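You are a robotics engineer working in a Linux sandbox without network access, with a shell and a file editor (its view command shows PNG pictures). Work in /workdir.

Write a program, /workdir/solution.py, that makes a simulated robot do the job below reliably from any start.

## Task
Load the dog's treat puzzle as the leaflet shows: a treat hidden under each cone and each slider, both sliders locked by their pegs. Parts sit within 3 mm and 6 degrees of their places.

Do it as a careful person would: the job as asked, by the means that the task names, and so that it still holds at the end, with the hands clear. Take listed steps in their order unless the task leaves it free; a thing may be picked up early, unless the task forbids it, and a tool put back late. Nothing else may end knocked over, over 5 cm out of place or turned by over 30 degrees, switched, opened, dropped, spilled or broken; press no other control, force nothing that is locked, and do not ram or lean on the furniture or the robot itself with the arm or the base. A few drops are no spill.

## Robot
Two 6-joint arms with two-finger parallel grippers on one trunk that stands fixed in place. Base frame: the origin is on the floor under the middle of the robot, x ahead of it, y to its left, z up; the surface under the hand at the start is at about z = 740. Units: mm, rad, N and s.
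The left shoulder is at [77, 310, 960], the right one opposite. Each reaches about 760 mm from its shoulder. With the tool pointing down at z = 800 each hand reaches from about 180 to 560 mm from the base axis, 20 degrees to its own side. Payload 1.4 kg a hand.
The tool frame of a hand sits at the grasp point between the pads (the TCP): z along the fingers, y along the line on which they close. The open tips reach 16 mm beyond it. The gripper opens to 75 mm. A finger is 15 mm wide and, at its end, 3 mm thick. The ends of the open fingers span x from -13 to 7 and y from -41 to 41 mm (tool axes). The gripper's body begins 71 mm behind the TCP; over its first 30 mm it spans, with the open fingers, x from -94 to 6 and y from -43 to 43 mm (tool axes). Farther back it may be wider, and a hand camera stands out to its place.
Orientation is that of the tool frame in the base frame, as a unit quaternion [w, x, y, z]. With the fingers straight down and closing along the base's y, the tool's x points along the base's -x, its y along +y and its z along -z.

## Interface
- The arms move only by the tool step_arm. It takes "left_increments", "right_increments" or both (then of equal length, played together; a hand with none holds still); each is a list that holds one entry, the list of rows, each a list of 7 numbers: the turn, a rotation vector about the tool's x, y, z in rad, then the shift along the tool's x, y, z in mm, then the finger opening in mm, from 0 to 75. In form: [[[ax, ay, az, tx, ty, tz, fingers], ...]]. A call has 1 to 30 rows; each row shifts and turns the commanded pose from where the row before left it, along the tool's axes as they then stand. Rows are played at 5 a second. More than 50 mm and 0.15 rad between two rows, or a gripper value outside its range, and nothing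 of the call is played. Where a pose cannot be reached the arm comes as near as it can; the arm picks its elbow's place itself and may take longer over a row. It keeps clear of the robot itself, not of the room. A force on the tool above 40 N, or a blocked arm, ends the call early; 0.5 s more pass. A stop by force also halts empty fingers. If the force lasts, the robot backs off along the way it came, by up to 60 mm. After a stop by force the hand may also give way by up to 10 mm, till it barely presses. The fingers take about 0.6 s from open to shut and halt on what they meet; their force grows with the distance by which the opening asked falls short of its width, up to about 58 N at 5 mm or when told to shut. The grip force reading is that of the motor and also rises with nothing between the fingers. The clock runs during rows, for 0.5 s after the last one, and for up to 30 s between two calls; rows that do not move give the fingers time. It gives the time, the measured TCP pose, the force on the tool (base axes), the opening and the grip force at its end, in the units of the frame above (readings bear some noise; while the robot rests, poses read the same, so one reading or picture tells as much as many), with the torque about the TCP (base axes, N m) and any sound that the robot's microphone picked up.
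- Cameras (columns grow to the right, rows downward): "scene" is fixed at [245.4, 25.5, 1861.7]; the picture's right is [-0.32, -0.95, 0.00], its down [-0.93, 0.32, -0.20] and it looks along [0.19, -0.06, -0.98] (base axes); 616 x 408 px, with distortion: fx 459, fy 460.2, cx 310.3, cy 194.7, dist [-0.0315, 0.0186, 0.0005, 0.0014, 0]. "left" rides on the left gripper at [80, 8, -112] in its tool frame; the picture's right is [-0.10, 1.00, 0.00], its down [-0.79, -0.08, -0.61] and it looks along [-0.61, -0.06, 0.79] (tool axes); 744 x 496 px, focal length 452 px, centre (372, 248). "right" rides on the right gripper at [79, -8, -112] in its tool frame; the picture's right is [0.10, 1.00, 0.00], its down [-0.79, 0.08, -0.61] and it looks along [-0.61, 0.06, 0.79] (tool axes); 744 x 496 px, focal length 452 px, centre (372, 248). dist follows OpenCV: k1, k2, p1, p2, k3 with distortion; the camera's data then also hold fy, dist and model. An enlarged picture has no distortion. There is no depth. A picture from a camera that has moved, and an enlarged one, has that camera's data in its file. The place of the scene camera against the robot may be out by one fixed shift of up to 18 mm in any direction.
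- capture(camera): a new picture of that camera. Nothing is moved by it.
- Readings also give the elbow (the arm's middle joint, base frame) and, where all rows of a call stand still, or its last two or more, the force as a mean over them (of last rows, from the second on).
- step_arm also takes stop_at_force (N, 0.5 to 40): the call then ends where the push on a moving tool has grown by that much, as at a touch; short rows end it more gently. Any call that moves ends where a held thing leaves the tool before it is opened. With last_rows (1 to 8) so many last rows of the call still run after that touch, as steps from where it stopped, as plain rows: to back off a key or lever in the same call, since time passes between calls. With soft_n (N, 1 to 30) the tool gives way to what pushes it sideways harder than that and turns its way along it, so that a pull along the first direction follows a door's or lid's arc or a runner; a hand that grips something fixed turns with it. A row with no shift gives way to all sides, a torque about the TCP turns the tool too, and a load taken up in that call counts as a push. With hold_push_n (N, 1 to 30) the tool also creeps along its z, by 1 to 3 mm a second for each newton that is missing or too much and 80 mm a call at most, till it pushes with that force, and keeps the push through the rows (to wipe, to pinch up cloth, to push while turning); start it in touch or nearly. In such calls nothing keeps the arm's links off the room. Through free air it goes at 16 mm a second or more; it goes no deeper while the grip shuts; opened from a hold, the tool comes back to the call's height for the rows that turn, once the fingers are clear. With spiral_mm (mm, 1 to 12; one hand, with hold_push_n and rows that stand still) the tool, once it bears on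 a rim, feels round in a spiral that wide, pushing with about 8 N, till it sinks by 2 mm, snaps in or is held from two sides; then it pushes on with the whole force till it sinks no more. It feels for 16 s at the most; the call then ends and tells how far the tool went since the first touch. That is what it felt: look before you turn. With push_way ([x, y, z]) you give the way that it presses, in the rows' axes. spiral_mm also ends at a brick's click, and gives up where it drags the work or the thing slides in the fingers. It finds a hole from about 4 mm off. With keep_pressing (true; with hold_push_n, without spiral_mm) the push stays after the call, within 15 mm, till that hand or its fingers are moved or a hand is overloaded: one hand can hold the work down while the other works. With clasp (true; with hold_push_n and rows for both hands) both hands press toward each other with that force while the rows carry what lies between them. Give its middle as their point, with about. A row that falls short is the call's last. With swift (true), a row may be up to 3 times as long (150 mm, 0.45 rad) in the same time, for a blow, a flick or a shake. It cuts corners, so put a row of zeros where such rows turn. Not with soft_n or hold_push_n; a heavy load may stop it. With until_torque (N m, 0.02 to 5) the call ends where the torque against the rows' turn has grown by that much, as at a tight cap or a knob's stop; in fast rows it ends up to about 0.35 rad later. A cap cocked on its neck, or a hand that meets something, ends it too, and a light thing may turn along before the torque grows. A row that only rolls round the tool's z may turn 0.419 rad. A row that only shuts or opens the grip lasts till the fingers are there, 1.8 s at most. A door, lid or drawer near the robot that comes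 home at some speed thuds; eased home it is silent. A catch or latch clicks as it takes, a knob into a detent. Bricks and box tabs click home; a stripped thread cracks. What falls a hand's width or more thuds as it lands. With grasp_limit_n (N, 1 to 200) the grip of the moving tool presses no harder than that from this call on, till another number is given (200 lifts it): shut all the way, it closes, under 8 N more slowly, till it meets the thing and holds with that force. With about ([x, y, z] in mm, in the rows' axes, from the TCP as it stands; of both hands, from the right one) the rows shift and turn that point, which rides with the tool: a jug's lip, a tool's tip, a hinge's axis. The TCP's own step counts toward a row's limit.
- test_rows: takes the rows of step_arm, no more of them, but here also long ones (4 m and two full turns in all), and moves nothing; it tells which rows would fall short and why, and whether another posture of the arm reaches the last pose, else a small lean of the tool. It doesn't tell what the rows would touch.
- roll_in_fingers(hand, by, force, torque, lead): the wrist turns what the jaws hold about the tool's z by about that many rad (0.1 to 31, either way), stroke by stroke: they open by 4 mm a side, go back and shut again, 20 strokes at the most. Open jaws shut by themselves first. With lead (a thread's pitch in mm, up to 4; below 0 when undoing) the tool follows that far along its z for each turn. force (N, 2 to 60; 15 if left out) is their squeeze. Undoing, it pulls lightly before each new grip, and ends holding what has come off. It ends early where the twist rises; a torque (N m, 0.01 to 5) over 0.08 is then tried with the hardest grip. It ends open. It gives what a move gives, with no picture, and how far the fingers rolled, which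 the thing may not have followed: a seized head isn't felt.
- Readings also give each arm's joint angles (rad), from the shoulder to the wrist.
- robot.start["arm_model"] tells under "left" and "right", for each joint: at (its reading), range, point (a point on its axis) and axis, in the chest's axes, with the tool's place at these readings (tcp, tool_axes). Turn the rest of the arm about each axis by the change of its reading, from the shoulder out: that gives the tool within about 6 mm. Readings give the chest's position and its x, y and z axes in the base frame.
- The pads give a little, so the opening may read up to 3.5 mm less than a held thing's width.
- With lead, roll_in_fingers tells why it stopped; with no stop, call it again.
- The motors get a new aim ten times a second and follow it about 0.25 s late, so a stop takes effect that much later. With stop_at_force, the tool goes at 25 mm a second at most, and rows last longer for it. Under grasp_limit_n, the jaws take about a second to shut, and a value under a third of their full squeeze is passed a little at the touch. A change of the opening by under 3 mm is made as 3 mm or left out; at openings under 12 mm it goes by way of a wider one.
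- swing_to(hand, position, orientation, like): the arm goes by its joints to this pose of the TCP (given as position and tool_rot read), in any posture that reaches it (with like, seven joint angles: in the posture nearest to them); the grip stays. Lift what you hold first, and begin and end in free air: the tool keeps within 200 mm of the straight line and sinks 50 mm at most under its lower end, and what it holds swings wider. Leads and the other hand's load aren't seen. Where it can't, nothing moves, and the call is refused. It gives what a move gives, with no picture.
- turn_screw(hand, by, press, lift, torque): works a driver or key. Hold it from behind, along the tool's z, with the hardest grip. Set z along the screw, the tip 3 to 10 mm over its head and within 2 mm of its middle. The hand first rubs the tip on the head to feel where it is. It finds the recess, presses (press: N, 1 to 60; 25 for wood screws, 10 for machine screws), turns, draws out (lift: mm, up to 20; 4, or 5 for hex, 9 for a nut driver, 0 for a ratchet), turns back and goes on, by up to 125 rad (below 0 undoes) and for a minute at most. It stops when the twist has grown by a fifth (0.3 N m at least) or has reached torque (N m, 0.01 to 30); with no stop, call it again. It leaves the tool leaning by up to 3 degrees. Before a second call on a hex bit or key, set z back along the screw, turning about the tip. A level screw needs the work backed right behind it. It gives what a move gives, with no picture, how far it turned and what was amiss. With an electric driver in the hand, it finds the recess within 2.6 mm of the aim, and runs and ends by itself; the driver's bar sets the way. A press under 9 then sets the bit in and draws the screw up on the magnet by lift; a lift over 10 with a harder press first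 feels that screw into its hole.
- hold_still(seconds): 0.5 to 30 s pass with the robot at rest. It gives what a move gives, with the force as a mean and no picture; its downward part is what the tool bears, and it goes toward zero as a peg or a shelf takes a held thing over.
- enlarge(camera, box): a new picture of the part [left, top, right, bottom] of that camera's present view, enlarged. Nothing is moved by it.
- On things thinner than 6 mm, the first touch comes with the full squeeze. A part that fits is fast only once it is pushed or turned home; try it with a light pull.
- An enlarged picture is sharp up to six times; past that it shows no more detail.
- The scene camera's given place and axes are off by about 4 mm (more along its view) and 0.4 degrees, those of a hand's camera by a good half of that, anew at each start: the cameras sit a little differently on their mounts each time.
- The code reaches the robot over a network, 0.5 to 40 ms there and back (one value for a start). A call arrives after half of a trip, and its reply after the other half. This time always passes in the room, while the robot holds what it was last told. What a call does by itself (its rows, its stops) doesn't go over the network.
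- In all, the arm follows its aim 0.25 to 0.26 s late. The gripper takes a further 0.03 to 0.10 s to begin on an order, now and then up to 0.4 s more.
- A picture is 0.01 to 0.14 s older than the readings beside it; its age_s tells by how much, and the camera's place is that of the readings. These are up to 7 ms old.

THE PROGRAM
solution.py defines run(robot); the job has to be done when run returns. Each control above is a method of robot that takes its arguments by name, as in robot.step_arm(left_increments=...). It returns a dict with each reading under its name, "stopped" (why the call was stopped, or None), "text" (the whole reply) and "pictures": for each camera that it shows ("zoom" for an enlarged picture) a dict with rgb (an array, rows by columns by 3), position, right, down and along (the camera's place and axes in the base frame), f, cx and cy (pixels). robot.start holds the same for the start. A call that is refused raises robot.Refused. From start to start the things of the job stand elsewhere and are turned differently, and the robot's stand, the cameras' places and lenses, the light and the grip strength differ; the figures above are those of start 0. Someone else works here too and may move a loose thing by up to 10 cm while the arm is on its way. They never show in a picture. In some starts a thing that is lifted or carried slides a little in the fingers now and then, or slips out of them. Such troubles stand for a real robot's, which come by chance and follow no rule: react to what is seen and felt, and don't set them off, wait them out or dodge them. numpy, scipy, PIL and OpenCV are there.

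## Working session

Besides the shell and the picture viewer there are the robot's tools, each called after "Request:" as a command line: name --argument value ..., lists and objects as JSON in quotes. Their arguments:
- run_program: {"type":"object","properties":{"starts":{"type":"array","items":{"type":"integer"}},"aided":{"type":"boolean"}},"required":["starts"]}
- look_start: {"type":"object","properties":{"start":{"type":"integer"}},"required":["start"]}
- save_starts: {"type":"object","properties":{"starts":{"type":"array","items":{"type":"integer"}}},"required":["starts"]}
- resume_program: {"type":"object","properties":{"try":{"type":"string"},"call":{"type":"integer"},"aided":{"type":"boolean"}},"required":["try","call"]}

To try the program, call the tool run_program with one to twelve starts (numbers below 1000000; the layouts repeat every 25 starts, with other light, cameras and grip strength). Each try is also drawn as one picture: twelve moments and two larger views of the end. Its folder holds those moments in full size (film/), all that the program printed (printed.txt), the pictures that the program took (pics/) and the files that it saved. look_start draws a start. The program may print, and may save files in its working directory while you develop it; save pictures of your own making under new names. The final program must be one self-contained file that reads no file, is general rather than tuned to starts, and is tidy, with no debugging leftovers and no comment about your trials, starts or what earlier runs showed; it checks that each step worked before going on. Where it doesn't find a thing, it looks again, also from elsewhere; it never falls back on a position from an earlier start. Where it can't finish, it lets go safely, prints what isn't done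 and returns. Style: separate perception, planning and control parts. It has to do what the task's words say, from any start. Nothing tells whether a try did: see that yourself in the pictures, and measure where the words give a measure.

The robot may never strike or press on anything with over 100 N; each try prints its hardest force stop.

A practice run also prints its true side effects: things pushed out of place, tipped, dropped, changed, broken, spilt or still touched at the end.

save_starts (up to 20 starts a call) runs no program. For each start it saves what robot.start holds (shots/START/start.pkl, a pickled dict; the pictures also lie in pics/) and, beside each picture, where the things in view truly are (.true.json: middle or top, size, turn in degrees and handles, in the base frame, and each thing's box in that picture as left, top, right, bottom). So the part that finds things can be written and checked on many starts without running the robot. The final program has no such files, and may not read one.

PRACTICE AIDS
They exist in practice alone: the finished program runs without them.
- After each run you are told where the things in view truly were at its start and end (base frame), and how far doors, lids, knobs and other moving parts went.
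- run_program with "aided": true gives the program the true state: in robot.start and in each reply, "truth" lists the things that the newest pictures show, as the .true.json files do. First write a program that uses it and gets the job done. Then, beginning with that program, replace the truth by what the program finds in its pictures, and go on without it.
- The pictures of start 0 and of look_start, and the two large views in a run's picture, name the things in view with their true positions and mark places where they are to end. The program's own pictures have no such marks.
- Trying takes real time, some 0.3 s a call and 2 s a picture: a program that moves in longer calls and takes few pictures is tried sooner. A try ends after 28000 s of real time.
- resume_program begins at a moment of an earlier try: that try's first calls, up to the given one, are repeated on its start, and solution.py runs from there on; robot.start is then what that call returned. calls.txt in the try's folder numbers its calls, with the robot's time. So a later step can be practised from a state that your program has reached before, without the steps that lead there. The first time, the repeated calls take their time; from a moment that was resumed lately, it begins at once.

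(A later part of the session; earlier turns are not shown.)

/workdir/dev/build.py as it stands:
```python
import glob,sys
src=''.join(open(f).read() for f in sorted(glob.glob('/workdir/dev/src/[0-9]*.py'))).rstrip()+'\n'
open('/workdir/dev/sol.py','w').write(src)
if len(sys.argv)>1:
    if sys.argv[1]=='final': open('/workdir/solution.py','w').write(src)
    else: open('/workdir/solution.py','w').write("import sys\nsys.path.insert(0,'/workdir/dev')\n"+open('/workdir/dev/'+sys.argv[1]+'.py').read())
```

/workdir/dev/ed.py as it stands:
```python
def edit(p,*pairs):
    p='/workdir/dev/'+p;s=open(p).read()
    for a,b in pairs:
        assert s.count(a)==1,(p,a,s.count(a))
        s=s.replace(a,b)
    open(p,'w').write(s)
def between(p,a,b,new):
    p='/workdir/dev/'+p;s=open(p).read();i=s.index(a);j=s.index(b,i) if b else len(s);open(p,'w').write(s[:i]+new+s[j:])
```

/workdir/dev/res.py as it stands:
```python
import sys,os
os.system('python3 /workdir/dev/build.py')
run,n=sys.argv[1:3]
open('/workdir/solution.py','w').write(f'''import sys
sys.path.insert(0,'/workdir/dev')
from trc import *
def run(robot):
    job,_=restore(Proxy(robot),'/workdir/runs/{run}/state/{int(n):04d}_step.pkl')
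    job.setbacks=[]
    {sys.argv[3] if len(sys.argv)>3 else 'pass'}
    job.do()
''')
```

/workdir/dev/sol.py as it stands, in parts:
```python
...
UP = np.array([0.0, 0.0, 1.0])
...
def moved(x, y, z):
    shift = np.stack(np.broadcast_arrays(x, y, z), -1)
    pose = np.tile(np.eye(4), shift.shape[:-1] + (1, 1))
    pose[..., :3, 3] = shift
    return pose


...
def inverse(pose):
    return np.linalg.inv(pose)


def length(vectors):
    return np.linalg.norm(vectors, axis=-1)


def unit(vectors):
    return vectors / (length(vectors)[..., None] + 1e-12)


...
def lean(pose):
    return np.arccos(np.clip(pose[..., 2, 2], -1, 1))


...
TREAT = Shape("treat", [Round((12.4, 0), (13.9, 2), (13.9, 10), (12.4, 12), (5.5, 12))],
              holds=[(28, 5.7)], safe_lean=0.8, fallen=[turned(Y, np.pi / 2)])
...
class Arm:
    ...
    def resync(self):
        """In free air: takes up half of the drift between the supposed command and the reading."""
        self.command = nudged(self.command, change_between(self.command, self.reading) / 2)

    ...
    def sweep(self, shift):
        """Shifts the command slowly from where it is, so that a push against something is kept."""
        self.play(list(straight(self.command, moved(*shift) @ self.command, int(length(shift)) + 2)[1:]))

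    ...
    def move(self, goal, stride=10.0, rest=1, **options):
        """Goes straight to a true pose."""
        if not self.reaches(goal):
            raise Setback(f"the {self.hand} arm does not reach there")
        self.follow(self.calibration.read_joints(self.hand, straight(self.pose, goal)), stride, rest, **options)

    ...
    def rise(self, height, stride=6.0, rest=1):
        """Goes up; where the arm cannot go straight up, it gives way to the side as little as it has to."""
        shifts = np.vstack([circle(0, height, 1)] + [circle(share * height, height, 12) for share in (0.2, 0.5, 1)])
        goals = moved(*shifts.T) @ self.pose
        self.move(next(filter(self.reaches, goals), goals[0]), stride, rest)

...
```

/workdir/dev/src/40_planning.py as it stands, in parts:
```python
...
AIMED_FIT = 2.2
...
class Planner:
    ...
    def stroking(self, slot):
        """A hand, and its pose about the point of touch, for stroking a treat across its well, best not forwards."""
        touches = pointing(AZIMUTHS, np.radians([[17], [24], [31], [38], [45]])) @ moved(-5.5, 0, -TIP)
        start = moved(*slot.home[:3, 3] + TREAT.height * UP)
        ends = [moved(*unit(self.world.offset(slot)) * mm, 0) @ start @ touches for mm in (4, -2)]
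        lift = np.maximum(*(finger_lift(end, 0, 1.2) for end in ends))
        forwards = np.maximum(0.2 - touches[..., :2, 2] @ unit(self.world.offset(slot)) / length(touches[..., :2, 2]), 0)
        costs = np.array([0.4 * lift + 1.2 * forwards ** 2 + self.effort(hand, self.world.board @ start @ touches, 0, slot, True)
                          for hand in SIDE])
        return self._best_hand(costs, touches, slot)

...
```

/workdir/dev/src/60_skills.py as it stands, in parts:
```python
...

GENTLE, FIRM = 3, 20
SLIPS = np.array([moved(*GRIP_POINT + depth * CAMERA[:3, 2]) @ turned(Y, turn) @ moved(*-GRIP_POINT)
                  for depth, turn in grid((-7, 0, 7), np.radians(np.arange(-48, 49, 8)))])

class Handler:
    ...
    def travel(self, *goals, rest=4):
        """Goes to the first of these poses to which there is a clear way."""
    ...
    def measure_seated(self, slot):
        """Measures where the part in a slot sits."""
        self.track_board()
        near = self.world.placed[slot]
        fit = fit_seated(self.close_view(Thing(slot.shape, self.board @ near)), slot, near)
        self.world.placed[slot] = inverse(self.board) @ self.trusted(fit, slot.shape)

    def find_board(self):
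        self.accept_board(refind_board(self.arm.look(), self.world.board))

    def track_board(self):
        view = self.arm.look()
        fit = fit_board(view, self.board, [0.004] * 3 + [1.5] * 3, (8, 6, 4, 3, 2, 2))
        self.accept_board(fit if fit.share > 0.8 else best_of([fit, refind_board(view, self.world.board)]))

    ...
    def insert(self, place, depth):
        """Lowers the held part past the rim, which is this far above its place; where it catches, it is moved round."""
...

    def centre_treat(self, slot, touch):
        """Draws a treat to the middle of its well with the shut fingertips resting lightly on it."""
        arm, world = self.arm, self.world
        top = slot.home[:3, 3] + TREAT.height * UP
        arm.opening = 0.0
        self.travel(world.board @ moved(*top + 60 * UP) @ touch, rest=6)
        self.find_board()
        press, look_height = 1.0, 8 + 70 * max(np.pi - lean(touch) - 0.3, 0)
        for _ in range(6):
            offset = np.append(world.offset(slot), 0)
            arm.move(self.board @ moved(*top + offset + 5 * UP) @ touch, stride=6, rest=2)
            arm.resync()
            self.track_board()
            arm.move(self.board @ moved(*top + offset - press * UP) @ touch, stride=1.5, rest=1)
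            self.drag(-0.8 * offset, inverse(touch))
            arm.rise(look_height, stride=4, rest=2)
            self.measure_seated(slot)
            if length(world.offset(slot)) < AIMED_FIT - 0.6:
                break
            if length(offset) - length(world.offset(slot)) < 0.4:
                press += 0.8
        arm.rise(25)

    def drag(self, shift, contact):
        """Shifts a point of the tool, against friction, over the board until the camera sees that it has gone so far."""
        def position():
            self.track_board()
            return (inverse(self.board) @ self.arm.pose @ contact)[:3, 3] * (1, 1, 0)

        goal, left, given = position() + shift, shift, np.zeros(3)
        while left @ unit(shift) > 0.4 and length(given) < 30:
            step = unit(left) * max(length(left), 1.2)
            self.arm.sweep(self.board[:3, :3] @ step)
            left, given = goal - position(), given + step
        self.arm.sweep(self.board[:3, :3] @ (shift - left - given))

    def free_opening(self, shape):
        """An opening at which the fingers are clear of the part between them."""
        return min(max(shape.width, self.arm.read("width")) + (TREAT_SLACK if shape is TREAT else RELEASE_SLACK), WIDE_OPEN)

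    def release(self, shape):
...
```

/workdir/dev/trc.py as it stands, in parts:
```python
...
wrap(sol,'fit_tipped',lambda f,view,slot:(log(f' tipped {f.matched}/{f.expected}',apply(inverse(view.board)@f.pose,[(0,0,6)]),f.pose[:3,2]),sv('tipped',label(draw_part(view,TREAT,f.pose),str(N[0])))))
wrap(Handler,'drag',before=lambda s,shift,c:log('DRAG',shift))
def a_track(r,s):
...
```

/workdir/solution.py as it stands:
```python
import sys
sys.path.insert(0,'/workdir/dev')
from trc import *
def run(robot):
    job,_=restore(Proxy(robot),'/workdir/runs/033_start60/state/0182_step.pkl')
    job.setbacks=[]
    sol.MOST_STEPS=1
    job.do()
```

```bash
cd /workdir/dev; cat > /tmp/e8.py <<'EOF'
import sys; sys.path.insert(0,'/workdir/dev')
from ed import *
between('src/60_skills.py','    def centre_treat(','    def free_opening(','''    def centre_treat(self, slot, touch):
        """Strokes a treat towards the middle of its well with the shut fingertips, which carry it part of their way."""
        arm, world = self.arm, self.world
        top = slot.home[:3, 3] + TREAT.height * UP
        arm.opening = 0.0
        self.travel(world.board @ moved(*top + 60 * UP) @ touch, rest=6)
        self.find_board()
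        carry, press, look_height = 0.4, 0.5, 8 + 70 * max(np.pi - lean(touch) - 0.3, 0)
        for _ in range(6):
            offset = np.append(world.offset(slot), 0)
            stroke = -unit(offset) * min(length(offset) / carry, 14)
            start = top + offset - stroke / 2
            arm.move(self.board @ moved(*start + 5 * UP) @ touch, stride=6, rest=2)
            arm.resync()
            self.track_board()
            arm.move(self.board @ moved(*start - press * UP) @ touch, stride=1.5, rest=1)
            self.drag(inverse(touch), start + stroke)
            arm.rise(look_height, stride=4, rest=2)
            self.measure_seated(slot)
            if length(world.offset(slot)) < AIMED_FIT - 0.6:
                break
            carry = np.clip((world.offset(slot) - offset[:2]) @ stroke[:2] / (stroke @ stroke), 0.05, 1)
            press += 0.6 * (carry < 0.06)
        arm.rise(25)

    def drag(self, contact, goal):
        """Draws a point of the tool that rests on something to a place over the board, making up for the arm's give."""
        def way_left():
            self.track_board()
            return (goal - (inverse(self.board) @ self.arm.pose @ contact)[:3, 3]) * (1, 1, 0)

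        left, give = way_left(), np.zeros(3)
        for _ in range(6):
            step = unit(left) * min(length(left), MOST_GIVE - length(give))
            if step @ unit(left) < 1:
                break
            self.arm.sweep(self.board[:3, :3] @ step)
            expected, left = left - step, way_left()
            give += left - expected
        self.arm.sweep(self.board[:3, :3] @ -give)

''')
edit('src/60_skills.py',("GENTLE, FIRM = 3, 20\n","GENTLE, FIRM = 3, 20\nMOST_GIVE = 17.0\n"))
edit('src/40_planning.py',("for mm in (4, -2)]","for mm in (9, -4)]"))
EOF
python3 /tmp/e8.py; sed -i "s/wrap(Handler,'drag',before=lambda s,shift,c:log('DRAG',shift))/wrap(Handler,'drag',before=lambda s,c,g:log('DRAG',g))/" trc.py; python3 res.py 033_start60 182 'sol.MOST_STEPS=1'
```

```text
(no output)
```

Request:
resume_program --try "033_start60" --call 182 --aided true

```text
start 60: the program ran to its end; ended at 334 s after 31 calls; force stops 0; side effects: none; picture: runs/039_start60/film.png
truly, at the start (base frame, mm): puzzle board middle [619.0, -71.0, 756.0], turned -91.0 degrees; round dog treat middle [432.0, 181.0, 746.0], turned -31.0 degrees; round dog treat middle [596.0, 315.0, 746.0], turned -59.0 degrees; round dog treat middle [488.0, 220.0, 746.0], turned 74.0 degrees; round dog treat middle [364.0, -207.0, 746.0], turned -64.0 degrees; round dog treat middle [336.0, -288.0, 746.0], turned -171.0 degrees; puzzle cone middle [461.0, 76.0, 764.0], turned 52.0 degrees; puzzle cone middle [552.0, 220.0, 764.0], turned -75.0 degrees; puzzle cone middle [633.0, -306.0, 764.0], turned -9.0 degrees; puzzle slider middle [565.0, 141.0, 756.0], turned 0.0 degrees; locking peg middle [739.0, 220.0, 765.0], turned 104.0 degrees; puzzle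 slider middle [730.0, -334.0, 756.0], turned -94.0 degrees; locking peg middle [506.0, -321.0, 765.0], turned -73.0 degrees
truly, at the end (base frame, mm): puzzle board middle [619.0, -71.0, 756.0], turned -91.0 degrees; round dog treat middle [669.0, -118.0, 754.0], turned -52.0 degrees; round dog treat middle [596.0, 315.0, 746.0], turned -59.0 degrees; round dog treat middle [571.0, 25.0, 754.0], turned 44.0 degrees; round dog treat middle [569.0, -70.0, 754.0], turned 24.0 degrees; round dog treat middle [568.0, -164.0, 754.0], turned 128.0 degrees; puzzle cone middle [461.0, 76.0, 764.0], turned 52.0 degrees; puzzle cone middle [552.0, 220.0, 764.0], turned -75.0 degrees; puzzle cone middle [633.0, -306.0, 764.0], turned -9.0 degrees; puzzle slider middle [565.0, 141.0, 756.0], turned 0.0 degrees; locking peg middle [739.0, 220.0, 765.0], turned 104.0 degrees; puzzle slider middle [730.0, -334.0, 756.0], turned -94.0 degrees; locking peg middle [506.0, -321.0, 765.0], turned -73.0 degrees
Not done: the treat under slider 1 is not in its place; the slider 1 is not in its place; the peg behind slider 1 is not in its place; the slider 2 is not in its place; the peg behind slider 2 is not in its place; the cone 1 is not in its place; the cone 2 is not in its place; the cone 3 is not in its place.
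```

```bash
cd $(ls -d /workdir/runs/*/ | tail -1); pwd; grep -v "fit board\|seated scene\|refind" log.txt | sed 's/w=0.0 g=[0-9.]* //; s/ q \[.*//' | cut -c1-130 | sed -n 4,75p; cd /workdir/dev; python3 res.py 033_start51 69 'sol.MOST_STEPS=1'
```

```text
/workdir/runs/039_start60
[193]   TRUTH board [619.0, -71.0, 756.0] -91.0 treat [45.2 48.8 14. ] t0; treat [-95.1 -49.7  14. ] t0; treat [ -0.1 -50.   14. ]
[193] STROKING treat under slider 2 right 45 110.0
[193] CENTRE_TREAT
[195]   step r n=11 t=308  F=[-1.8 -1.2 -0.3] lag [-0.73 -0.05 -0.91]
[197]   step r n=12 t=311  F=[-1.2  0.1  0.8] lag [-1.76 -0.83  0.29]
[198]   tip [43.35 45.87 25.84]
[199]   step r n=7 t=313  F=[-2.3 -2.   1.9] lag [-0.28  0.06  1.48]
[199] DRAG [48.62 50.32 20.3 ]
[200]   tip [42.59 46.91 21.67]
[201]   step r n=7 t=315  F=[-2.7 -1.2  0.8] lag [1.33 1.66 1.65]
[202]   tip [43.88 50.46 21.76]
[203]   step r n=5 t=317  F=[1.8 0.9 0.3] lag [1.98 3.09 1.84]
[204]   tip [46.56 51.3  21.66]
[205]   step r n=3 t=318  F=[3.1 1.4 1.6] lag [1.81 2.62 2.04]
[206]   tip [49.27 50.22 21.67]
[207]   step r n=7 t=320  F=[4.8 1.4 0.8] lag [0.42 0.71 2.26]
[208]   step r n=14 t=323  F=[ 0.3 -0.3 -1.3] lag [-0.96  0.68 -1.72]
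[209]   tip [47.77 49.42 61.29]
[210]  seated hand treat 33/51 score 33 cov 0.57 [46.82 49.92  8.31] 0.0
[211]   step r n=7 t=326  F=[ 3.1  1.  -1.1] lag [-0.47  0.48 -0.07]
[213]   step r n=7 t=334  F=[-1.1  0.8 -0.9] lag [0.72 1.1  0.79]
```

Request:
resume_program --try "033_start51" --call 69 --aided true

```text
start 51: the program ran to its end; ended at 178 s after 52 calls; force stops 0; side effects: none; picture: runs/040_start51/film.png
truly, at the start (base frame, mm): puzzle board middle [450.0, -116.0, 756.0], turned -17.0 degrees; round dog treat middle [422.0, 118.0, 746.0], turned -89.0 degrees; round dog treat middle [307.0, 76.0, 746.0], turned -29.0 degrees; round dog treat middle [365.0, 141.0, 746.0], turned 57.0 degrees; round dog treat middle [472.0, -309.0, 746.0], turned 81.0 degrees; round dog treat middle [383.0, -357.0, 746.0], turned -41.0 degrees; puzzle cone middle [506.0, 87.0, 764.0], turned -71.0 degrees; puzzle cone middle [499.0, 301.0, 764.0], turned 8.0 degrees; puzzle cone middle [593.0, -464.0, 764.0], turned -143.0 degrees; puzzle slider middle [588.0, 137.0, 756.0], turned -147.0 degrees; locking peg middle [560.0, 218.0, 765.0], turned -100.0 degrees; puzzle slider middle [707.0, -344.0, 756.0], turned -98.0 degrees; locking peg middle [670.0, -271.0, 765.0], turned -29.0 degrees
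truly, at the end (base frame, mm): puzzle board middle [450.0, -116.0, 756.0], turned -17.0 degrees; round dog treat middle [422.0, 118.0, 746.0], turned -89.0 degrees; round dog treat middle [527.0, -192.0, 754.0], turned -103.0 degrees; round dog treat middle [365.0, 141.0, 746.0], turned 57.0 degrees; round dog treat middle [472.0, -309.0, 746.0], turned 81.0 degrees; round dog treat middle [383.0, -357.0, 746.0], turned -41.0 degrees; puzzle cone middle [506.0, 87.0, 764.0], turned -71.0 degrees; puzzle cone middle [499.0, 301.0, 764.0], turned 8.0 degrees; puzzle cone middle [593.0, -464.0, 764.0], turned -143.0 degrees; puzzle slider middle [588.0, 137.0, 756.0], turned -147.0 degrees; locking peg middle [560.0, 218.0, 765.0], turned -100.0 degrees; puzzle slider middle [707.0, -344.0, 756.0], turned -98.0 degrees; locking peg middle [670.0, -271.0, 765.0], turned -29.0 degrees
Not done: the treat under slider 1 is not in its place; the slider 1 is not in its place; the peg behind slider 1 is not in its place; the treat under slider 2 is not in its place; the slider 2 is not in its place; the peg behind slider 2 is not in its place; the treat under cone 1 is not in its place; the cone 1 is not in its place; the treat under cone 2 is not in its place; the cone 2 is not in its place; the cone 3 is not in its place.
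```

```bash
cd $(ls -d /workdir/runs/*/ | tail -1); pwd; grep  "tip \|DRAG\|seated hand\|STROK" log.txt | cut -c1-130 | head -40
```

```text
/workdir/runs/040_start51
[78] STROKING treat under cone 3 right 17 50.0
[83]   tip [101.6  -50.02  26.14]
[84] DRAG [ 94.19 -49.71  20.3 ]
[85]   tip [101.89 -51.65  21.69]
[87]   tip [101.93 -51.57  21.66]
[89]   tip [ 97.19 -50.47  21.83]
[91]   tip [ 95.26 -49.66  21.76]
[93]   tip [ 94.79 -49.56  21.73]
[96]   tip [ 93.11 -49.12  26.03]
[97]  seated hand treat 98/115 score 90 cov 0.91 [ 96.95 -50.94   8.3 ] 0.0
[99]   tip [102.84 -52.18  23.6 ]
[100] DRAG [ 90.64 -47.9   20.3 ]
[101]   tip [102.89 -52.45  21.72]
[103]   tip [ 99.43 -51.03  21.93]
[105]   tip [ 93.57 -48.88  21.82]
[107]   tip [ 89.79 -47.31  21.93]
[109]   tip [ 89.72 -47.3   21.91]
[111]   tip [ 88.92 -47.17  22.02]
[113]   tip [ 88.68 -47.    22.01]
[116]   tip [ 89.93 -46.31  26.9 ]
[117]  seated hand treat 105/123 score 97 cov 0.93 [ 95.21 -50.15   8.3 ] -0.0
```

```bash
cd /workdir/dev; python3 build.py e2; cat /workdir/solution.py
```

```text
import sys
sys.path.insert(0,'/workdir/dev')
from trc import *
def run(robot):
    sol.run(Proxy(robot))
```

Request:
run_program --starts '[75,76,77,78,79,80,81,82,83,84,85,86]' --aided true

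```text
start 75: the program ran to its end; ended at 739 s after 504 calls; force stops 0; side effects: none; picture: runs/041_start75/film.png
truly, at the start (base frame, mm): puzzle board middle [509.0, -101.0, 756.0], turned -173.0 degrees; round dog treat middle [400.0, 80.0, 746.0], turned 7.0 degrees; round dog treat middle [316.0, 102.0, 746.0], turned 156.0 degrees; round dog treat middle [504.0, 226.0, 746.0], turned 102.0 degrees; round dog treat middle [436.0, -370.0, 746.0], turned 73.0 degrees; round dog treat middle [370.0, -400.0, 746.0], turned 121.0 degrees; puzzle cone middle [495.0, 86.0, 764.0], turned 66.0 degrees; puzzle cone middle [522.0, 163.0, 764.0], turned -75.0 degrees; puzzle cone middle [530.0, -473.0, 764.0], turned 51.0 degrees; puzzle slider middle [630.0, 67.0, 756.0], turned -99.0 degrees; locking peg middle [594.0, 189.0, 765.0], turned -15.0 degrees; puzzle slider middle [694.0, -287.0, 756.0], turned -8.0 degrees; locking peg middle [569.0, -272.0, 765.0], turned -97.0 degrees
truly, at the end (base frame, mm): puzzle board middle [509.0, -101.0, 756.0], turned -173.0 degrees; puzzle cone middle [597.0, -40.0, 786.0], turned 54.0 degrees; puzzle cone middle [407.0, -63.0, 786.0], turned -147.0 degrees; puzzle cone middle [502.0, -52.0, 786.0], turned 68.0 degrees; puzzle slider middle [467.0, -157.0, 778.0], turned -172.0 degrees; locking peg middle [426.0, -162.0, 773.0], turned 1.0 degrees; puzzle slider middle [562.0, -144.0, 778.0], turned 7.0 degrees; locking peg middle [604.0, -140.0, 773.0], turned -60.0 degrees
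The puzzle is loaded.

start 76: the program ran to its end; ended at 739 s after 556 calls; force stops 0; side effects: none; picture: runs/041_start76/film.png
truly, at the start (base frame, mm): puzzle board middle [450.0, -116.0, 756.0], turned -17.0 degrees; round dog treat middle [422.0, 118.0, 746.0], turned -89.0 degrees; round dog treat middle [307.0, 76.0, 746.0], turned -29.0 degrees; round dog treat middle [365.0, 141.0, 746.0], turned 57.0 degrees; round dog treat middle [472.0, -309.0, 746.0], turned 81.0 degrees; round dog treat middle [383.0, -357.0, 746.0], turned -41.0 degrees; puzzle cone middle [506.0, 87.0, 764.0], turned -71.0 degrees; puzzle cone middle [499.0, 301.0, 764.0], turned 8.0 degrees; puzzle cone middle [593.0, -464.0, 764.0], turned -143.0 degrees; puzzle slider middle [588.0, 137.0, 756.0], turned -147.0 degrees; locking peg middle [560.0, 218.0, 765.0], turned -100.0 degrees; puzzle slider middle [707.0, -344.0, 756.0], turned -98.0 degrees; locking peg middle [670.0, -271.0, 765.0], turned -29.0 degrees
truly, at the end (base frame, mm): puzzle board middle [450.0, -117.0, 756.0], turned -17.0 degrees; round dog treat middle [527.0, -190.0, 754.0], turned -41.0 degrees; round dog treat middle [436.0, -165.0, 754.0], turned -10.0 degrees; puzzle cone middle [435.0, -165.0, 786.0], turned -49.0 degrees; puzzle cone middle [344.0, -137.0, 786.0], turned -49.0 degrees; puzzle cone middle [526.0, -191.0, 786.0], turned -160.0 degrees; puzzle slider middle [418.0, -54.0, 778.0], turned 164.0 degrees; locking peg middle [378.0, -43.0, 773.0], turned -118.0 degrees; puzzle slider middle [511.0, -83.0, 778.0], turned -16.0 degrees; locking peg middle [551.0, -95.0, 773.0], turned -19.0 degrees
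The puzzle is loaded.

start 77: the program ran to its end; ended at 927 s after 661 calls; force stops 0; side effects: none; picture: runs/041_start77/film.png
truly, at the start (base frame, mm): puzzle board middle [425.0, -155.0, 756.0], turned -1.0 degrees; round dog treat middle [342.0, -10.0, 746.0], turned -68.0 degrees; round dog treat middle [384.0, 99.0, 746.0], turned 17.0 degrees; round dog treat middle [465.0, 214.0, 746.0], turned -79.0 degrees; round dog treat middle [286.0, -310.0, 746.0], turned -41.0 degrees; round dog treat middle [496.0, -354.0, 746.0], turned -54.0 degrees; puzzle cone middle [485.0, 19.0, 764.0], turned 107.0 degrees; puzzle cone middle [641.0, 115.0, 764.0], turned 65.0 degrees; puzzle cone middle [460.0, -495.0, 764.0], turned 33.0 degrees; puzzle slider middle [718.0, 44.0, 756.0], turned 4.0 degrees; locking peg middle [727.0, 179.0, 765.0], turned -6.0 degrees; puzzle slider middle [646.0, -369.0, 756.0], turned -48.0 degrees; locking peg middle [552.0, -317.0, 765.0], turned -88.0 degrees
truly, at the end (base frame, mm): puzzle board middle [425.0, -155.0, 756.0], turned -1.0 degrees; puzzle cone middle [519.0, -206.0, 786.0], turned 106.0 degrees; puzzle cone middle [329.0, -202.0, 786.0], turned 14.0 degrees; puzzle cone middle [423.0, -205.0, 786.0], turned 31.0 degrees; puzzle slider middle [379.0, -104.0, 778.0], turned 0.0 degrees; locking peg middle [516.0, -107.0, 773.0], turned -47.0 degrees; puzzle slider middle [474.0, -107.0, 778.0], turned -1.0 degrees; locking peg middle [337.0, -103.0, 773.0], turned -89.0 degrees; flower block middle [365.0, 815.0, 749.0], turned -90.0 degrees
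Looking again: the slider has shifted in the fingers.
The puzzle is loaded.

start 78: the program ran to its end; ended at 847 s after 639 calls; force stops 0; side effects: none; picture: runs/041_start78/film.png
truly, at the start (base frame, mm): puzzle board middle [483.0, -124.0, 756.0], turned -4.0 degrees; round dog treat middle [369.0, 65.0, 746.0], turned 120.0 degrees; round dog treat middle [374.0, 185.0, 746.0], turned -31.0 degrees; round dog treat middle [491.0, 253.0, 746.0], turned 26.0 degrees; round dog treat middle [464.0, -269.0, 746.0], turned -84.0 degrees; round dog treat middle [471.0, -451.0, 746.0], turned 40.0 degrees; puzzle cone middle [536.0, 105.0, 764.0], turned -41.0 degrees; puzzle cone middle [591.0, 253.0, 764.0], turned -149.0 degrees; puzzle cone middle [448.0, -331.0, 764.0], turned -84.0 degrees; puzzle slider middle [639.0, 85.0, 756.0], turned 3.0 degrees; locking peg middle [555.0, 326.0, 765.0], turned 126.0 degrees; puzzle slider middle [678.0, -317.0, 756.0], turned 148.0 degrees; locking peg middle [698.0, -222.0, 765.0], turned -170.0 degrees
truly, at the end (base frame, mm): puzzle board middle [483.0, -125.0, 756.0], turned -4.0 degrees; puzzle cone middle [575.0, -181.0, 786.0], turned -45.0 degrees; puzzle cone middle [385.0, -168.0, 786.0], turned 158.0 degrees; puzzle cone middle [479.0, -175.0, 786.0], turned -88.0 degrees; puzzle slider middle [439.0, -72.0, 778.0], turned -4.0 degrees; locking peg middle [396.0, -69.0, 773.0], turned 121.0 degrees; puzzle slider middle [534.0, -78.0, 778.0], turned 175.0 degrees; locking peg middle [576.0, -81.0, 773.0], turned -93.0 degrees
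The puzzle is loaded.

start 79: the program ran to its end; ended at 859 s after 630 calls; force stops 0; side effects: none; picture: runs/041_start79/film.png
truly, at the start (base frame, mm): puzzle board middle [500.0, -183.0, 756.0], turned 175.0 degrees; round dog treat middle [332.0, -33.0, 746.0], turned 88.0 degrees; round dog treat middle [368.0, 47.0, 746.0], turned 174.0 degrees; round dog treat middle [402.0, 227.0, 746.0], turned 110.0 degrees; round dog treat middle [492.0, -354.0, 746.0], turned -71.0 degrees; round dog treat middle [369.0, -443.0, 746.0], turned 9.0 degrees; puzzle cone middle [495.0, 6.0, 764.0], turned -89.0 degrees; puzzle cone middle [615.0, 169.0, 764.0], turned -97.0 degrees; puzzle cone middle [552.0, -574.0, 764.0], turned -116.0 degrees; puzzle slider middle [668.0, 46.0, 756.0], turned 144.0 degrees; locking peg middle [565.0, 100.0, 765.0], turned 9.0 degrees; puzzle slider middle [692.0, -447.0, 756.0], turned -180.0 degrees; locking peg middle [559.0, -391.0, 765.0], turned -18.0 degrees
truly, at the end (base frame, mm): puzzle board middle [500.0, -183.0, 756.0], turned 175.0 degrees; puzzle cone middle [504.0, -133.0, 786.0], turned -154.0 degrees; puzzle cone middle [410.0, -124.0, 786.0], turned -152.0 degrees; puzzle cone middle [600.0, -142.0, 786.0], turned -72.0 degrees; puzzle slider middle [448.0, -229.0, 778.0], turned -4.0 degrees; locking peg middle [405.0, -225.0, 773.0], turned -34.0 degrees; puzzle slider middle [543.0, -238.0, 778.0], turned 175.0 degrees; locking peg middle [586.0, -241.0, 773.0], turned 17.0 degrees
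The puzzle is loaded.

start 80: the program ran to its end; ended at 983 s after 682 calls; force stops 0; side effects: none; picture: runs/041_start80/film.png
truly, at the start (base frame, mm): puzzle board middle [419.0, -113.0, 756.0], turned -176.0 degrees; round dog treat middle [347.0, 39.0, 746.0], turned 175.0 degrees; round dog treat middle [431.0, 172.0, 746.0], turned -67.0 degrees; round dog treat middle [477.0, 260.0, 746.0], turned 112.0 degrees; round dog treat middle [353.0, -269.0, 746.0], turned -36.0 degrees; round dog treat middle [470.0, -485.0, 746.0], turned 19.0 degrees; puzzle cone middle [499.0, 123.0, 764.0], turned 133.0 degrees; puzzle cone middle [597.0, 276.0, 764.0], turned -53.0 degrees; puzzle cone middle [634.0, -460.0, 764.0], turned 125.0 degrees; puzzle slider middle [607.0, 110.0, 756.0], turned 84.0 degrees; locking peg middle [706.0, 203.0, 765.0], turned -96.0 degrees; puzzle slider middle [434.0, -274.0, 756.0], turned -16.0 degrees; locking peg middle [594.0, -303.0, 765.0], turned -28.0 degrees; puzzle leaflet middle [744.0, -172.0, 873.0], turned -94.0 degrees
truly, at the end (base frame, mm): puzzle board middle [419.0, -113.0, 756.0], turned -176.0 degrees; round dog treat middle [509.0, -56.0, 754.0], turned 22.0 degrees; puzzle cone middle [321.0, -70.0, 786.0], turned 17.0 degrees; puzzle cone middle [416.0, -63.0, 786.0], turned -140.0 degrees; puzzle cone middle [511.0, -56.0, 786.0], turned 136.0 degrees; puzzle slider middle [375.0, -166.0, 778.0], turned 4.0 degrees; locking peg middle [333.0, -169.0, 773.0], turned -132.0 degrees; puzzle slider middle [471.0, -160.0, 778.0], turned 4.0 degrees; locking peg middle [512.0, -156.0, 773.0], turned 16.0 degrees
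Looking again: the cone is not where it should be.
The puzzle is loaded.

start 81: the program ran to its end; ended at 896 s after 627 calls; force stops 0; side effects: none; picture: runs/041_start81/film.png
truly, at the start (base frame, mm): puzzle board middle [434.0, -164.0, 756.0], turned 155.0 degrees; round dog treat middle [311.0, 63.0, 746.0], turned -94.0 degrees; round dog treat middle [200.0, 61.0, 746.0], turned 158.0 degrees; round dog treat middle [363.0, 208.0, 746.0], turned -177.0 degrees; round dog treat middle [426.0, -365.0, 746.0], turned -74.0 degrees; round dog treat middle [484.0, -492.0, 746.0], turned 159.0 degrees; puzzle cone middle [466.0, 64.0, 764.0], turned 102.0 degrees; puzzle cone middle [459.0, 175.0, 764.0], turned 106.0 degrees; puzzle cone middle [600.0, -481.0, 764.0], turned 129.0 degrees; puzzle slider middle [612.0, 57.0, 756.0], turned -55.0 degrees; locking peg middle [609.0, 220.0, 765.0], turned 76.0 degrees; puzzle slider middle [604.0, -381.0, 756.0], turned 73.0 degrees; locking peg middle [502.0, -371.0, 765.0], turned -171.0 degrees
truly, at the end (base frame, mm): puzzle board middle [434.0, -164.0, 756.0], turned 155.0 degrees; round dog treat middle [542.0, -158.0, 754.0], turned -109.0 degrees; round dog treat middle [455.0, -119.0, 754.0], turned -129.0 degrees; puzzle cone middle [541.0, -159.0, 786.0], turned 127.0 degrees; puzzle cone middle [369.0, -78.0, 786.0], turned -9.0 degrees; puzzle cone middle [454.0, -118.0, 786.0], turned -116.0 degrees; puzzle slider middle [369.0, -190.0, 778.0], turned 155.0 degrees; locking peg middle [331.0, -171.0, 773.0], turned 51.0 degrees; puzzle slider middle [456.0, -230.0, 778.0], turned 155.0 degrees; locking peg middle [494.0, -247.0, 773.0], turned 124.0 degrees
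Looking again: the treat is not where it should be.
Looking again: no loose treat is to be seen.
Looking again: the slider has shifted in the fingers.
The puzzle is loaded.

start 82: the program ran to its end; ended at 906 s after 651 calls; force stops 1, the hardest at 40 N; side effects: none; picture: runs/041_start82/film.png
truly, at the start (base frame, mm): puzzle board middle [482.0, -205.0, 756.0], turned 169.0 degrees; round dog treat middle [419.0, 22.0, 746.0], turned -39.0 degrees; round dog treat middle [349.0, 51.0, 746.0], turned -110.0 degrees; round dog treat middle [437.0, 208.0, 746.0], turned -31.0 degrees; round dog treat middle [387.0, -422.0, 746.0], turned -109.0 degrees; round dog treat middle [525.0, -476.0, 746.0], turned -103.0 degrees; puzzle cone middle [492.0, -28.0, 764.0], turned -65.0 degrees; puzzle cone middle [583.0, 126.0, 764.0], turned 171.0 degrees; puzzle cone middle [671.0, -555.0, 764.0], turned 73.0 degrees; puzzle slider middle [620.0, -20.0, 756.0], turned 7.0 degrees; locking peg middle [654.0, 124.0, 765.0], turned -2.0 degrees; puzzle slider middle [611.0, -463.0, 756.0], turned -136.0 degrees; locking peg middle [557.0, -375.0, 765.0], turned -89.0 degrees; flower block middle [365.0, 765.0, 749.0], turned -90.0 degrees
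truly, at the end (base frame, mm): puzzle board middle [481.0, -206.0, 756.0], turned 169.0 degrees; round dog treat middle [491.0, -156.0, 754.0], turned -41.0 degrees; puzzle cone middle [585.0, -175.0, 786.0], turned -106.0 degrees; puzzle cone middle [399.0, -138.0, 786.0], turned 140.0 degrees; puzzle cone middle [491.0, -157.0, 786.0], turned -146.0 degrees; puzzle slider middle [425.0, -246.0, 778.0], turned -11.0 degrees; locking peg middle [383.0, -238.0, 773.0], turned -23.0 degrees; puzzle slider middle [519.0, -264.0, 778.0], turned 170.0 degrees; locking peg middle [560.0, -271.0, 773.0], turned -60.0 degrees
Looking again: the right arm's move ended early (stopped in row 1 (right hand): the force on the tool passed its limit at 40 N (the readings are from after the stop); the commanded pose is now the measured one).
Looking again: the treat is not where it should be.
Looking again: the treat is not where it should be.
Looking again: the treat is not where it should be.
Looking again: the slider has shifted in the fingers.
The puzzle is loaded.

start 83: the program ran to its end; ended at 712 s after 552 calls; force stops 0; side effects: none; picture: runs/041_start83/film.png
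truly, at the start (base frame, mm): puzzle board middle [535.0, -9.0, 756.0], turned -94.0 degrees; round dog treat middle [308.0, 106.0, 746.0], turned 133.0 degrees; round dog treat middle [292.0, 202.0, 746.0], turned 90.0 degrees; round dog treat middle [364.0, 341.0, 746.0], turned -22.0 degrees; round dog treat middle [422.0, -211.0, 746.0], turned 154.0 degrees; round dog treat middle [338.0, -261.0, 746.0], turned -49.0 degrees; puzzle cone middle [377.0, 228.0, 764.0], turned 18.0 degrees; puzzle cone middle [550.0, 293.0, 764.0], turned -60.0 degrees; puzzle cone middle [453.0, -353.0, 764.0], turned -98.0 degrees; puzzle slider middle [697.0, 221.0, 756.0], turned 107.0 degrees; locking peg middle [650.0, 307.0, 765.0], turned -162.0 degrees; puzzle slider middle [612.0, -245.0, 756.0], turned 50.0 degrees; locking peg middle [526.0, -289.0, 765.0], turned -132.0 degrees
truly, at the end (base frame, mm): puzzle board middle [535.0, -9.0, 756.0], turned -94.0 degrees; puzzle cone middle [491.0, 90.0, 786.0], turned -66.0 degrees; puzzle cone middle [486.0, -5.0, 786.0], turned -105.0 degrees; puzzle cone middle [478.0, -100.0, 786.0], turned -102.0 degrees; puzzle slider middle [588.0, 35.0, 778.0], turned 85.0 degrees; locking peg middle [591.0, 78.0, 773.0], turned 144.0 degrees; puzzle slider middle [581.0, -59.0, 778.0], turned 86.0 degrees; locking peg middle [579.0, -102.0, 773.0], turned -87.0 degrees
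The puzzle is loaded.

start 84: the program ran to its end; ended at 810 s after 564 calls; force stops 0; side effects: none; picture: runs/041_start84/film.png
truly, at the start (base frame, mm): puzzle board middle [496.0, -104.0, 756.0], turned 6.0 degrees; round dog treat middle [491.0, 74.0, 746.0], turned 129.0 degrees; round dog treat middle [443.0, 142.0, 746.0], turned -142.0 degrees; round dog treat middle [290.0, 175.0, 746.0], turned -98.0 degrees; round dog treat middle [365.0, -258.0, 746.0], turned -113.0 degrees; round dog treat middle [430.0, -305.0, 746.0], turned 157.0 degrees; puzzle cone middle [530.0, 177.0, 764.0], turned -71.0 degrees; puzzle cone middle [507.0, 279.0, 764.0], turned -155.0 degrees; puzzle cone middle [574.0, -428.0, 764.0], turned 15.0 degrees; puzzle slider middle [614.0, 75.0, 756.0], turned -149.0 degrees; locking peg middle [604.0, 253.0, 765.0], turned -2.0 degrees; puzzle slider middle [557.0, -313.0, 756.0], turned 86.0 degrees; locking peg middle [495.0, -257.0, 765.0], turned 31.0 degrees
truly, at the end (base frame, mm): puzzle board middle [496.0, -104.0, 756.0], turned 6.0 degrees; puzzle cone middle [407.0, -164.0, 786.0], turned -131.0 degrees; puzzle cone middle [501.0, -154.0, 786.0], turned 131.0 degrees; puzzle cone middle [595.0, -143.0, 786.0], turned 92.0 degrees; puzzle slider middle [443.0, -59.0, 778.0], turned -173.0 degrees; locking peg middle [402.0, -63.0, 773.0], turned 5.0 degrees; puzzle slider middle [538.0, -48.0, 778.0], turned -175.0 degrees; locking peg middle [580.0, -44.0, 773.0], turned 107.0 degrees
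Looking again: the treat is not where it should be.
The puzzle is loaded.

start 85: the program ran to its end; ended at 1452 s after 915 calls; force stops 0; side effects: none; picture: runs/041_start85/film.png
truly, at the start (base frame, mm): puzzle board middle [619.0, -71.0, 756.0], turned -91.0 degrees; round dog treat middle [432.0, 181.0, 746.0], turned -31.0 degrees; round dog treat middle [596.0, 315.0, 746.0], turned -59.0 degrees; round dog treat middle [488.0, 220.0, 746.0], turned 74.0 degrees; round dog treat middle [364.0, -207.0, 746.0], turned -64.0 degrees; round dog treat middle [336.0, -288.0, 746.0], turned -171.0 degrees; puzzle cone middle [461.0, 76.0, 764.0], turned 52.0 degrees; puzzle cone middle [552.0, 220.0, 764.0], turned -75.0 degrees; puzzle cone middle [633.0, -306.0, 764.0], turned -9.0 degrees; puzzle slider middle [565.0, 141.0, 756.0], turned 0.0 degrees; locking peg middle [739.0, 220.0, 765.0], turned 104.0 degrees; puzzle slider middle [730.0, -334.0, 756.0], turned -94.0 degrees; locking peg middle [506.0, -321.0, 765.0], turned -73.0 degrees
truly, at the end (base frame, mm): puzzle board middle [619.0, -71.0, 756.0], turned -91.0 degrees; round dog treat middle [670.0, -119.0, 754.0], turned -52.0 degrees; round dog treat middle [265.0, -123.0, 746.0], turned -19.0 degrees; round dog treat middle [572.0, 24.0, 754.0], turned 43.0 degrees; round dog treat middle [570.0, -70.0, 754.0], turned 14.0 degrees; round dog treat middle [568.0, -164.0, 754.0], turned 127.0 degrees; puzzle cone middle [485.0, 126.0, 764.0], turned 55.0 degrees; puzzle cone middle [552.0, 220.0, 764.0], turned -75.0 degrees; puzzle cone middle [633.0, -306.0, 764.0], turned -9.0 degrees; puzzle slider middle [565.0, 141.0, 756.0], turned 0.0 degrees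; locking peg middle [739.0, 220.0, 765.0], turned 104.0 degrees; puzzle slider middle [730.0, -334.0, 756.0], turned -94.0 degrees; locking peg middle [506.0, -321.0, 765.0], turned -73.0 degrees
Looking again: the treat is not in the fingers.
Looking again: the treat is not in the fingers.
Looking again: the treat is not in the fingers.
Looking again: the treat is not in the fingers.
Looking again: the treat is not in the fingers.
Looking again: the treat is not in the fingers.
Looking again: the treat is not in the fingers.
Looking again: the treat is not in the fingers.
Looking again: the treat is not in the fingers.
Looking again: the treat is not in the fingers.
Looking again: the treat is not in the fingers.
Looking again: the treat is not in the fingers.
Looking again: the left arm's move ended early (left hand out of reach, approached as far as the arm can).
Looking again: the treat is not in the fingers.
Looking again: the left arm's move ended early (left hand out of reach, approached as far as the arm can).
Looking again: the treat is not in the fingers.
Looking again: the left arm's move ended early (stopped in row 3 (left hand): the held thing left the tool; the commanded pose is now the measured one).
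Looking again: the treat is not in the fingers.
Looking again: no loose treat is to be seen.
Looking again: no loose treat is to be seen.
Looking again: no loose treat is to be seen.
Looking again: the treat is not in the fingers.
Looking again: the treat is not in the fingers.
Looking again: the treat is not in the fingers.
Looking again: no loose treat is to be seen.
Looking again: the treat is not in the fingers.
Looking again: the treat is not in the fingers.
Looking again: the treat is not in the fingers.
Looking again: the treat is not in the fingers.
Not done: the treat under slider 1 is not in its place; the slider 1 is not in its place; the peg behind slider 1 is not in its place; the slider 2 is not in its place; the peg behind slider 2 is not in its place; the cone 1 is not in its place; the cone 2 is not in its place; the cone 3 is not in its place.

start 86: the program ran to its end; ended at 808 s after 564 calls; force stops 0; side effects: none; picture: runs/041_start86/film.png
truly, at the start (base frame, mm): puzzle board middle [468.0, -167.0, 756.0], turned 180.0 degrees; round dog treat middle [347.0, 42.0, 746.0], turned 41.0 degrees; round dog treat middle [392.0, 127.0, 746.0], turned -79.0 degrees; round dog treat middle [325.0, 139.0, 746.0], turned 168.0 degrees; round dog treat middle [246.0, -204.0, 746.0], turned -145.0 degrees; round dog treat middle [372.0, -310.0, 746.0], turned -96.0 degrees; puzzle cone middle [476.0, 43.0, 764.0], turned -63.0 degrees; puzzle cone middle [499.0, 198.0, 764.0], turned 157.0 degrees; puzzle cone middle [440.0, -594.0, 764.0], turned -146.0 degrees; puzzle slider middle [560.0, 62.0, 756.0], turned 31.0 degrees; locking peg middle [650.0, 116.0, 765.0], turned -116.0 degrees; puzzle slider middle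 [640.0, -323.0, 756.0], turned -157.0 degrees; locking peg middle [538.0, -314.0, 765.0], turned -69.0 degrees
truly, at the end (base frame, mm): puzzle board middle [468.0, -167.0, 756.0], turned 180.0 degrees; puzzle cone middle [562.0, -117.0, 786.0], turned -63.0 degrees; puzzle cone middle [467.0, -117.0, 786.0], turned -163.0 degrees; puzzle cone middle [373.0, -116.0, 786.0], turned -2.0 degrees; puzzle slider middle [419.0, -217.0, 778.0], turned -1.0 degrees; locking peg middle [378.0, -217.0, 773.0], turned -136.0 degrees; puzzle slider middle [515.0, -217.0, 778.0], turned -179.0 degrees; locking peg middle [557.0, -218.0, 773.0], turned 21.0 degrees
Looking again: the treat is not where it should be.
Looking again: the cone has shifted in the fingers.
The puzzle is loaded.
```

```bash
cd /workdir/runs/041_start85; grep -n "TRANSFER\|RIGHTING\|SETBACK\|grasp_limit\|STROK" log.txt | sed 's/np.float64//; s/F=.*w=/w=/; s/lag.*//' | cut -c1-170 | head -60
```

```text
37:[53] TRANSFER ('left', 'treat', array([501.6 , 220.13, 740.  ]), 'tilt', 30, 'treat under cone 1', (0.51))
46:[62]   step l n=3 t=108 {'grasp_limit_n': 3} w=24.4 g=21.4 
99:[106] TRANSFER ('right', 'treat', array([ 376.17, -205.47,  740.  ]), 'tilt', 30, 'treat under cone 2', (0.55))
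110:[116]   step r n=3 t=170 {'grasp_limit_n': 3} w=26.6 g=3.1 
152:[149] TRANSFER ('right', 'treat', array([ 346.9 , -287.54,  740.  ]), 'tilt', 25, 'treat under cone 3', (0.56))
161:[158]   step r n=3 t=226 {'grasp_limit_n': 3} w=26.9 g=1.6 
194:[184] TRANSFER ('right', 'treat', array([443.97, 181.61, 740.  ]), 'tilt', 45, 'treat under slider 2', (2.53))
209:[199]   step r n=3 t=283 {'grasp_limit_n': 3} w=26.7 g=3.9 
259:[240] TRANSFER ('left', 'treat', array([608.19, 314.33, 740.  ]), 'tilt', 52, 'treat under slider 1', (5.39))
270:[250]   step l n=3 t=351 {'grasp_limit_n': 3} w=0.0 g=3.5 
272:[251] SETBACK the treat is not in the fingers
284:[264] TRANSFER ('left', 'treat', array([603.19, 314.12, 740.  ]), 'tilt', 52, 'treat under slider 1', (5.53))
293:[272]   step l n=3 t=384 {'grasp_limit_n': 3} w=0.0 g=32.4 
295:[273] SETBACK the treat is not in the fingers
307:[286] TRANSFER ('left', 'treat', array([599.35, 319.99, 740.  ]), 'tilt', 52, 'treat under slider 1', (5.67))
316:[294]   step l n=3 t=420 {'grasp_limit_n': 3} w=0.0 g=30.3 
318:[295] SETBACK the treat is not in the fingers
330:[308] TRANSFER ('left', 'treat', array([596.2 , 314.96, 740.  ]), 'tilt', 52, 'treat under slider 1', (6.18))
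339:[316]   step l n=3 t=453 {'grasp_limit_n': 3} w=0.0 g=40.0 
341:[317] SETBACK the treat is not in the fingers
353:[330] TRANSFER ('left', 'treat', array([591.81, 316.91, 740.  ]), 'tilt', 52, 'treat under slider 1', (6.45))
362:[338]   step l n=3 t=486 {'grasp_limit_n': 3} w=0.0 g=8.0 
364:[339] SETBACK the treat is not in the fingers
376:[352] TRANSFER ('left', 'treat', array([590.18, 313.76, 740.  ]), 'tilt', 52, 'treat under slider 1', (6.63))
387:[362]   step l n=3 t=521 {'grasp_limit_n': 3} w=0.0 g=39.4 
389:[363] SETBACK the treat is not in the fingers
401:[376] TRANSFER ('left', 'treat', array([589.46, 317.23, 740.  ]), 'tilt', 52, 'treat under slider 1', (6.87))
416:[390]   step l n=3 t=560 {'grasp_limit_n': 3} w=0.0 g=9.8 
418:[391] SETBACK the treat is not in the fingers
430:[404] TRANSFER ('left', 'treat', array([585.19, 318.53, 740.  ]), 'tilt', 52, 'treat under slider 1', (7.26))
439:[412]   step l n=3 t=594 {'grasp_limit_n': 3} w=0.0 g=14.0 
441:[413] SETBACK the treat is not in the fingers
453:[426] TRANSFER ('left', 'treat', array([583.15, 313.36, 740.  ]), 'tilt', 52, 'treat under slider 1', (7.44))
462:[434]   step l n=3 t=627 {'grasp_limit_n': 3} w=0.0 g=35.8 
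464:[435] SETBACK the treat is not in the fingers
476:[448] TRANSFER ('left', 'treat', array([580.51, 316.24, 740.  ]), 'tilt', 52, 'treat under slider 1', (7.7))
485:[456]   step l n=3 t=663 {'grasp_limit_n': 3} w=0.0 g=40.7 
487:[457] SETBACK the treat is not in the fingers
499:[470] TRANSFER ('left', 'treat', array([578.71, 317.35, 740.  ]), 'tilt', 52, 'treat under slider 1', (7.9))
508:[478]   step l n=3 t=698 {'grasp_limit_n': 3} w=0.0 g=38.7 
510:[479] SETBACK the treat is not in the fingers
522:[492] TRANSFER ('left', 'treat', array([576.02, 315.87, 740.  ]), 'tilt', 15, None, (8.03))
531:[500]   step l n=3 t=732 {'grasp_limit_n': 3} w=25.9 g=6.5 
551:[517] TRANSFER ('left', 'treat', array([360.51,  -2.14, 740.  ]), 'tilt', 52, 'treat under slider 1', (5.4))
560:[526]   step l n=3 t=779 {'grasp_limit_n': 3} w=0.0 g=15.5 
562:[527] SETBACK the treat is not in the fingers
574:[541] TRANSFER ('left', 'treat', array([359.33,   0.54, 740.  ]), 'tilt', 52, 'treat under slider 1', (5.78))
577:[542] SETBACK the left arm's move ended early (left hand out of reach, approached as far as the arm can)
588:[554] TRANSFER ('left', 'treat', array([359.22,   0.31, 740.  ]), 'tilt', 52, 'treat under slider 1', (6.14))
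597:[562]   step l n=3 t=841 {'grasp_limit_n': 3} w=0.0 g=8.9 
599:[563] SETBACK the treat is not in the fingers
611:[577] TRANSFER ('left', 'treat', array([361.42,   4.78, 740.  ]), 'tilt', 52, 'treat under slider 1', (6.41))
614:[578] SETBACK the left arm's move ended early (left hand out of reach, approached as far as the arm can)
625:[590] TRANSFER ('left', 'treat', array([361.44,   5.18, 740.  ]), 'tilt', 52, 'treat under slider 1', (6.64))
634:[598]   step l n=3 t=903 {'grasp_limit_n': 3} w=0.0 g=41.6 
636:[599] SETBACK the treat is not in the fingers
648:[612] TRANSFER ('left', 'treat', array([357.88,   9.25, 740.  ]), 'tilt', 52, 'treat under slider 1', (6.96))
659:[623] SETBACK the left arm's move ended early (stopped in row 3 (left hand): the held thing left the tool; the commanded pose is now the measured one)
671:[637] TRANSFER ('right', 'treat', array([357.09,  10.41, 740.  ]), 'tilt', 0, None, (7.29))
681:[647]   step r n=3 t=996 {'grasp_limit_n': 3} w=26.7 g=3.7 
```

```bash
cd /workdir/runs/041_start82; n=$(grep -n "STOP" log.txt | head -1 | cut -d: -f1); grep -v "seated scene" <(sed -n "$((n-32)),$((n+12))p" log.txt) | cut -c1-220
```

```text
sed: invalid option -- '3'
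Usage: sed [OPTION]... {script-only-if-no-other-script} [input-file]...

  -n, --quiet, --silent
                 suppress automatic printing of pattern space
      --debug
                 annotate program execution
  -e script, --expression=script
                 add the script to the commands to be executed
  -f script-file, --file=script-file
                 add the contents of script-file to the commands to be executed
  --follow-symlinks
                 follow symlinks when processing in place
  -i[SUFFIX], --in-place[=SUFFIX]
                 edit files in place (makes backup if SUFFIX supplied)
  -l N, --line-length=N
                 specify the desired line-wrap length for the 'l' command
  --posix
                 disable all GNU extensions.
  -E, -r, --regexp-extended
                 use extended regular expressions in the script
                 (for portability use POSIX -E).
  -s, --separate
                 consider files as separate rather than as a single,
                 continuous long stream.
      --sandbox
                 operate in sandbox mode (disable e/r/w commands).
  -u, --unbuffered
                 load minimal amounts of data from the input files and flush
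                 the output buffers more often
  -z, --null-data
                 separate lines by NUL characters
      --help     display this help and exit
      --version  output version information and exit

If no -e, --expression, -f, or --file option is given, then the first
non-option argument is taken as the sed script to interpret.  All
remaining arguments are names of input files; if no input files are
specified, then the standard input is read.

GNU sed home page: <https://www.gnu.org/software/sed/>.
General help using GNU software: <https://www.gnu.org/gethelp/>.
```

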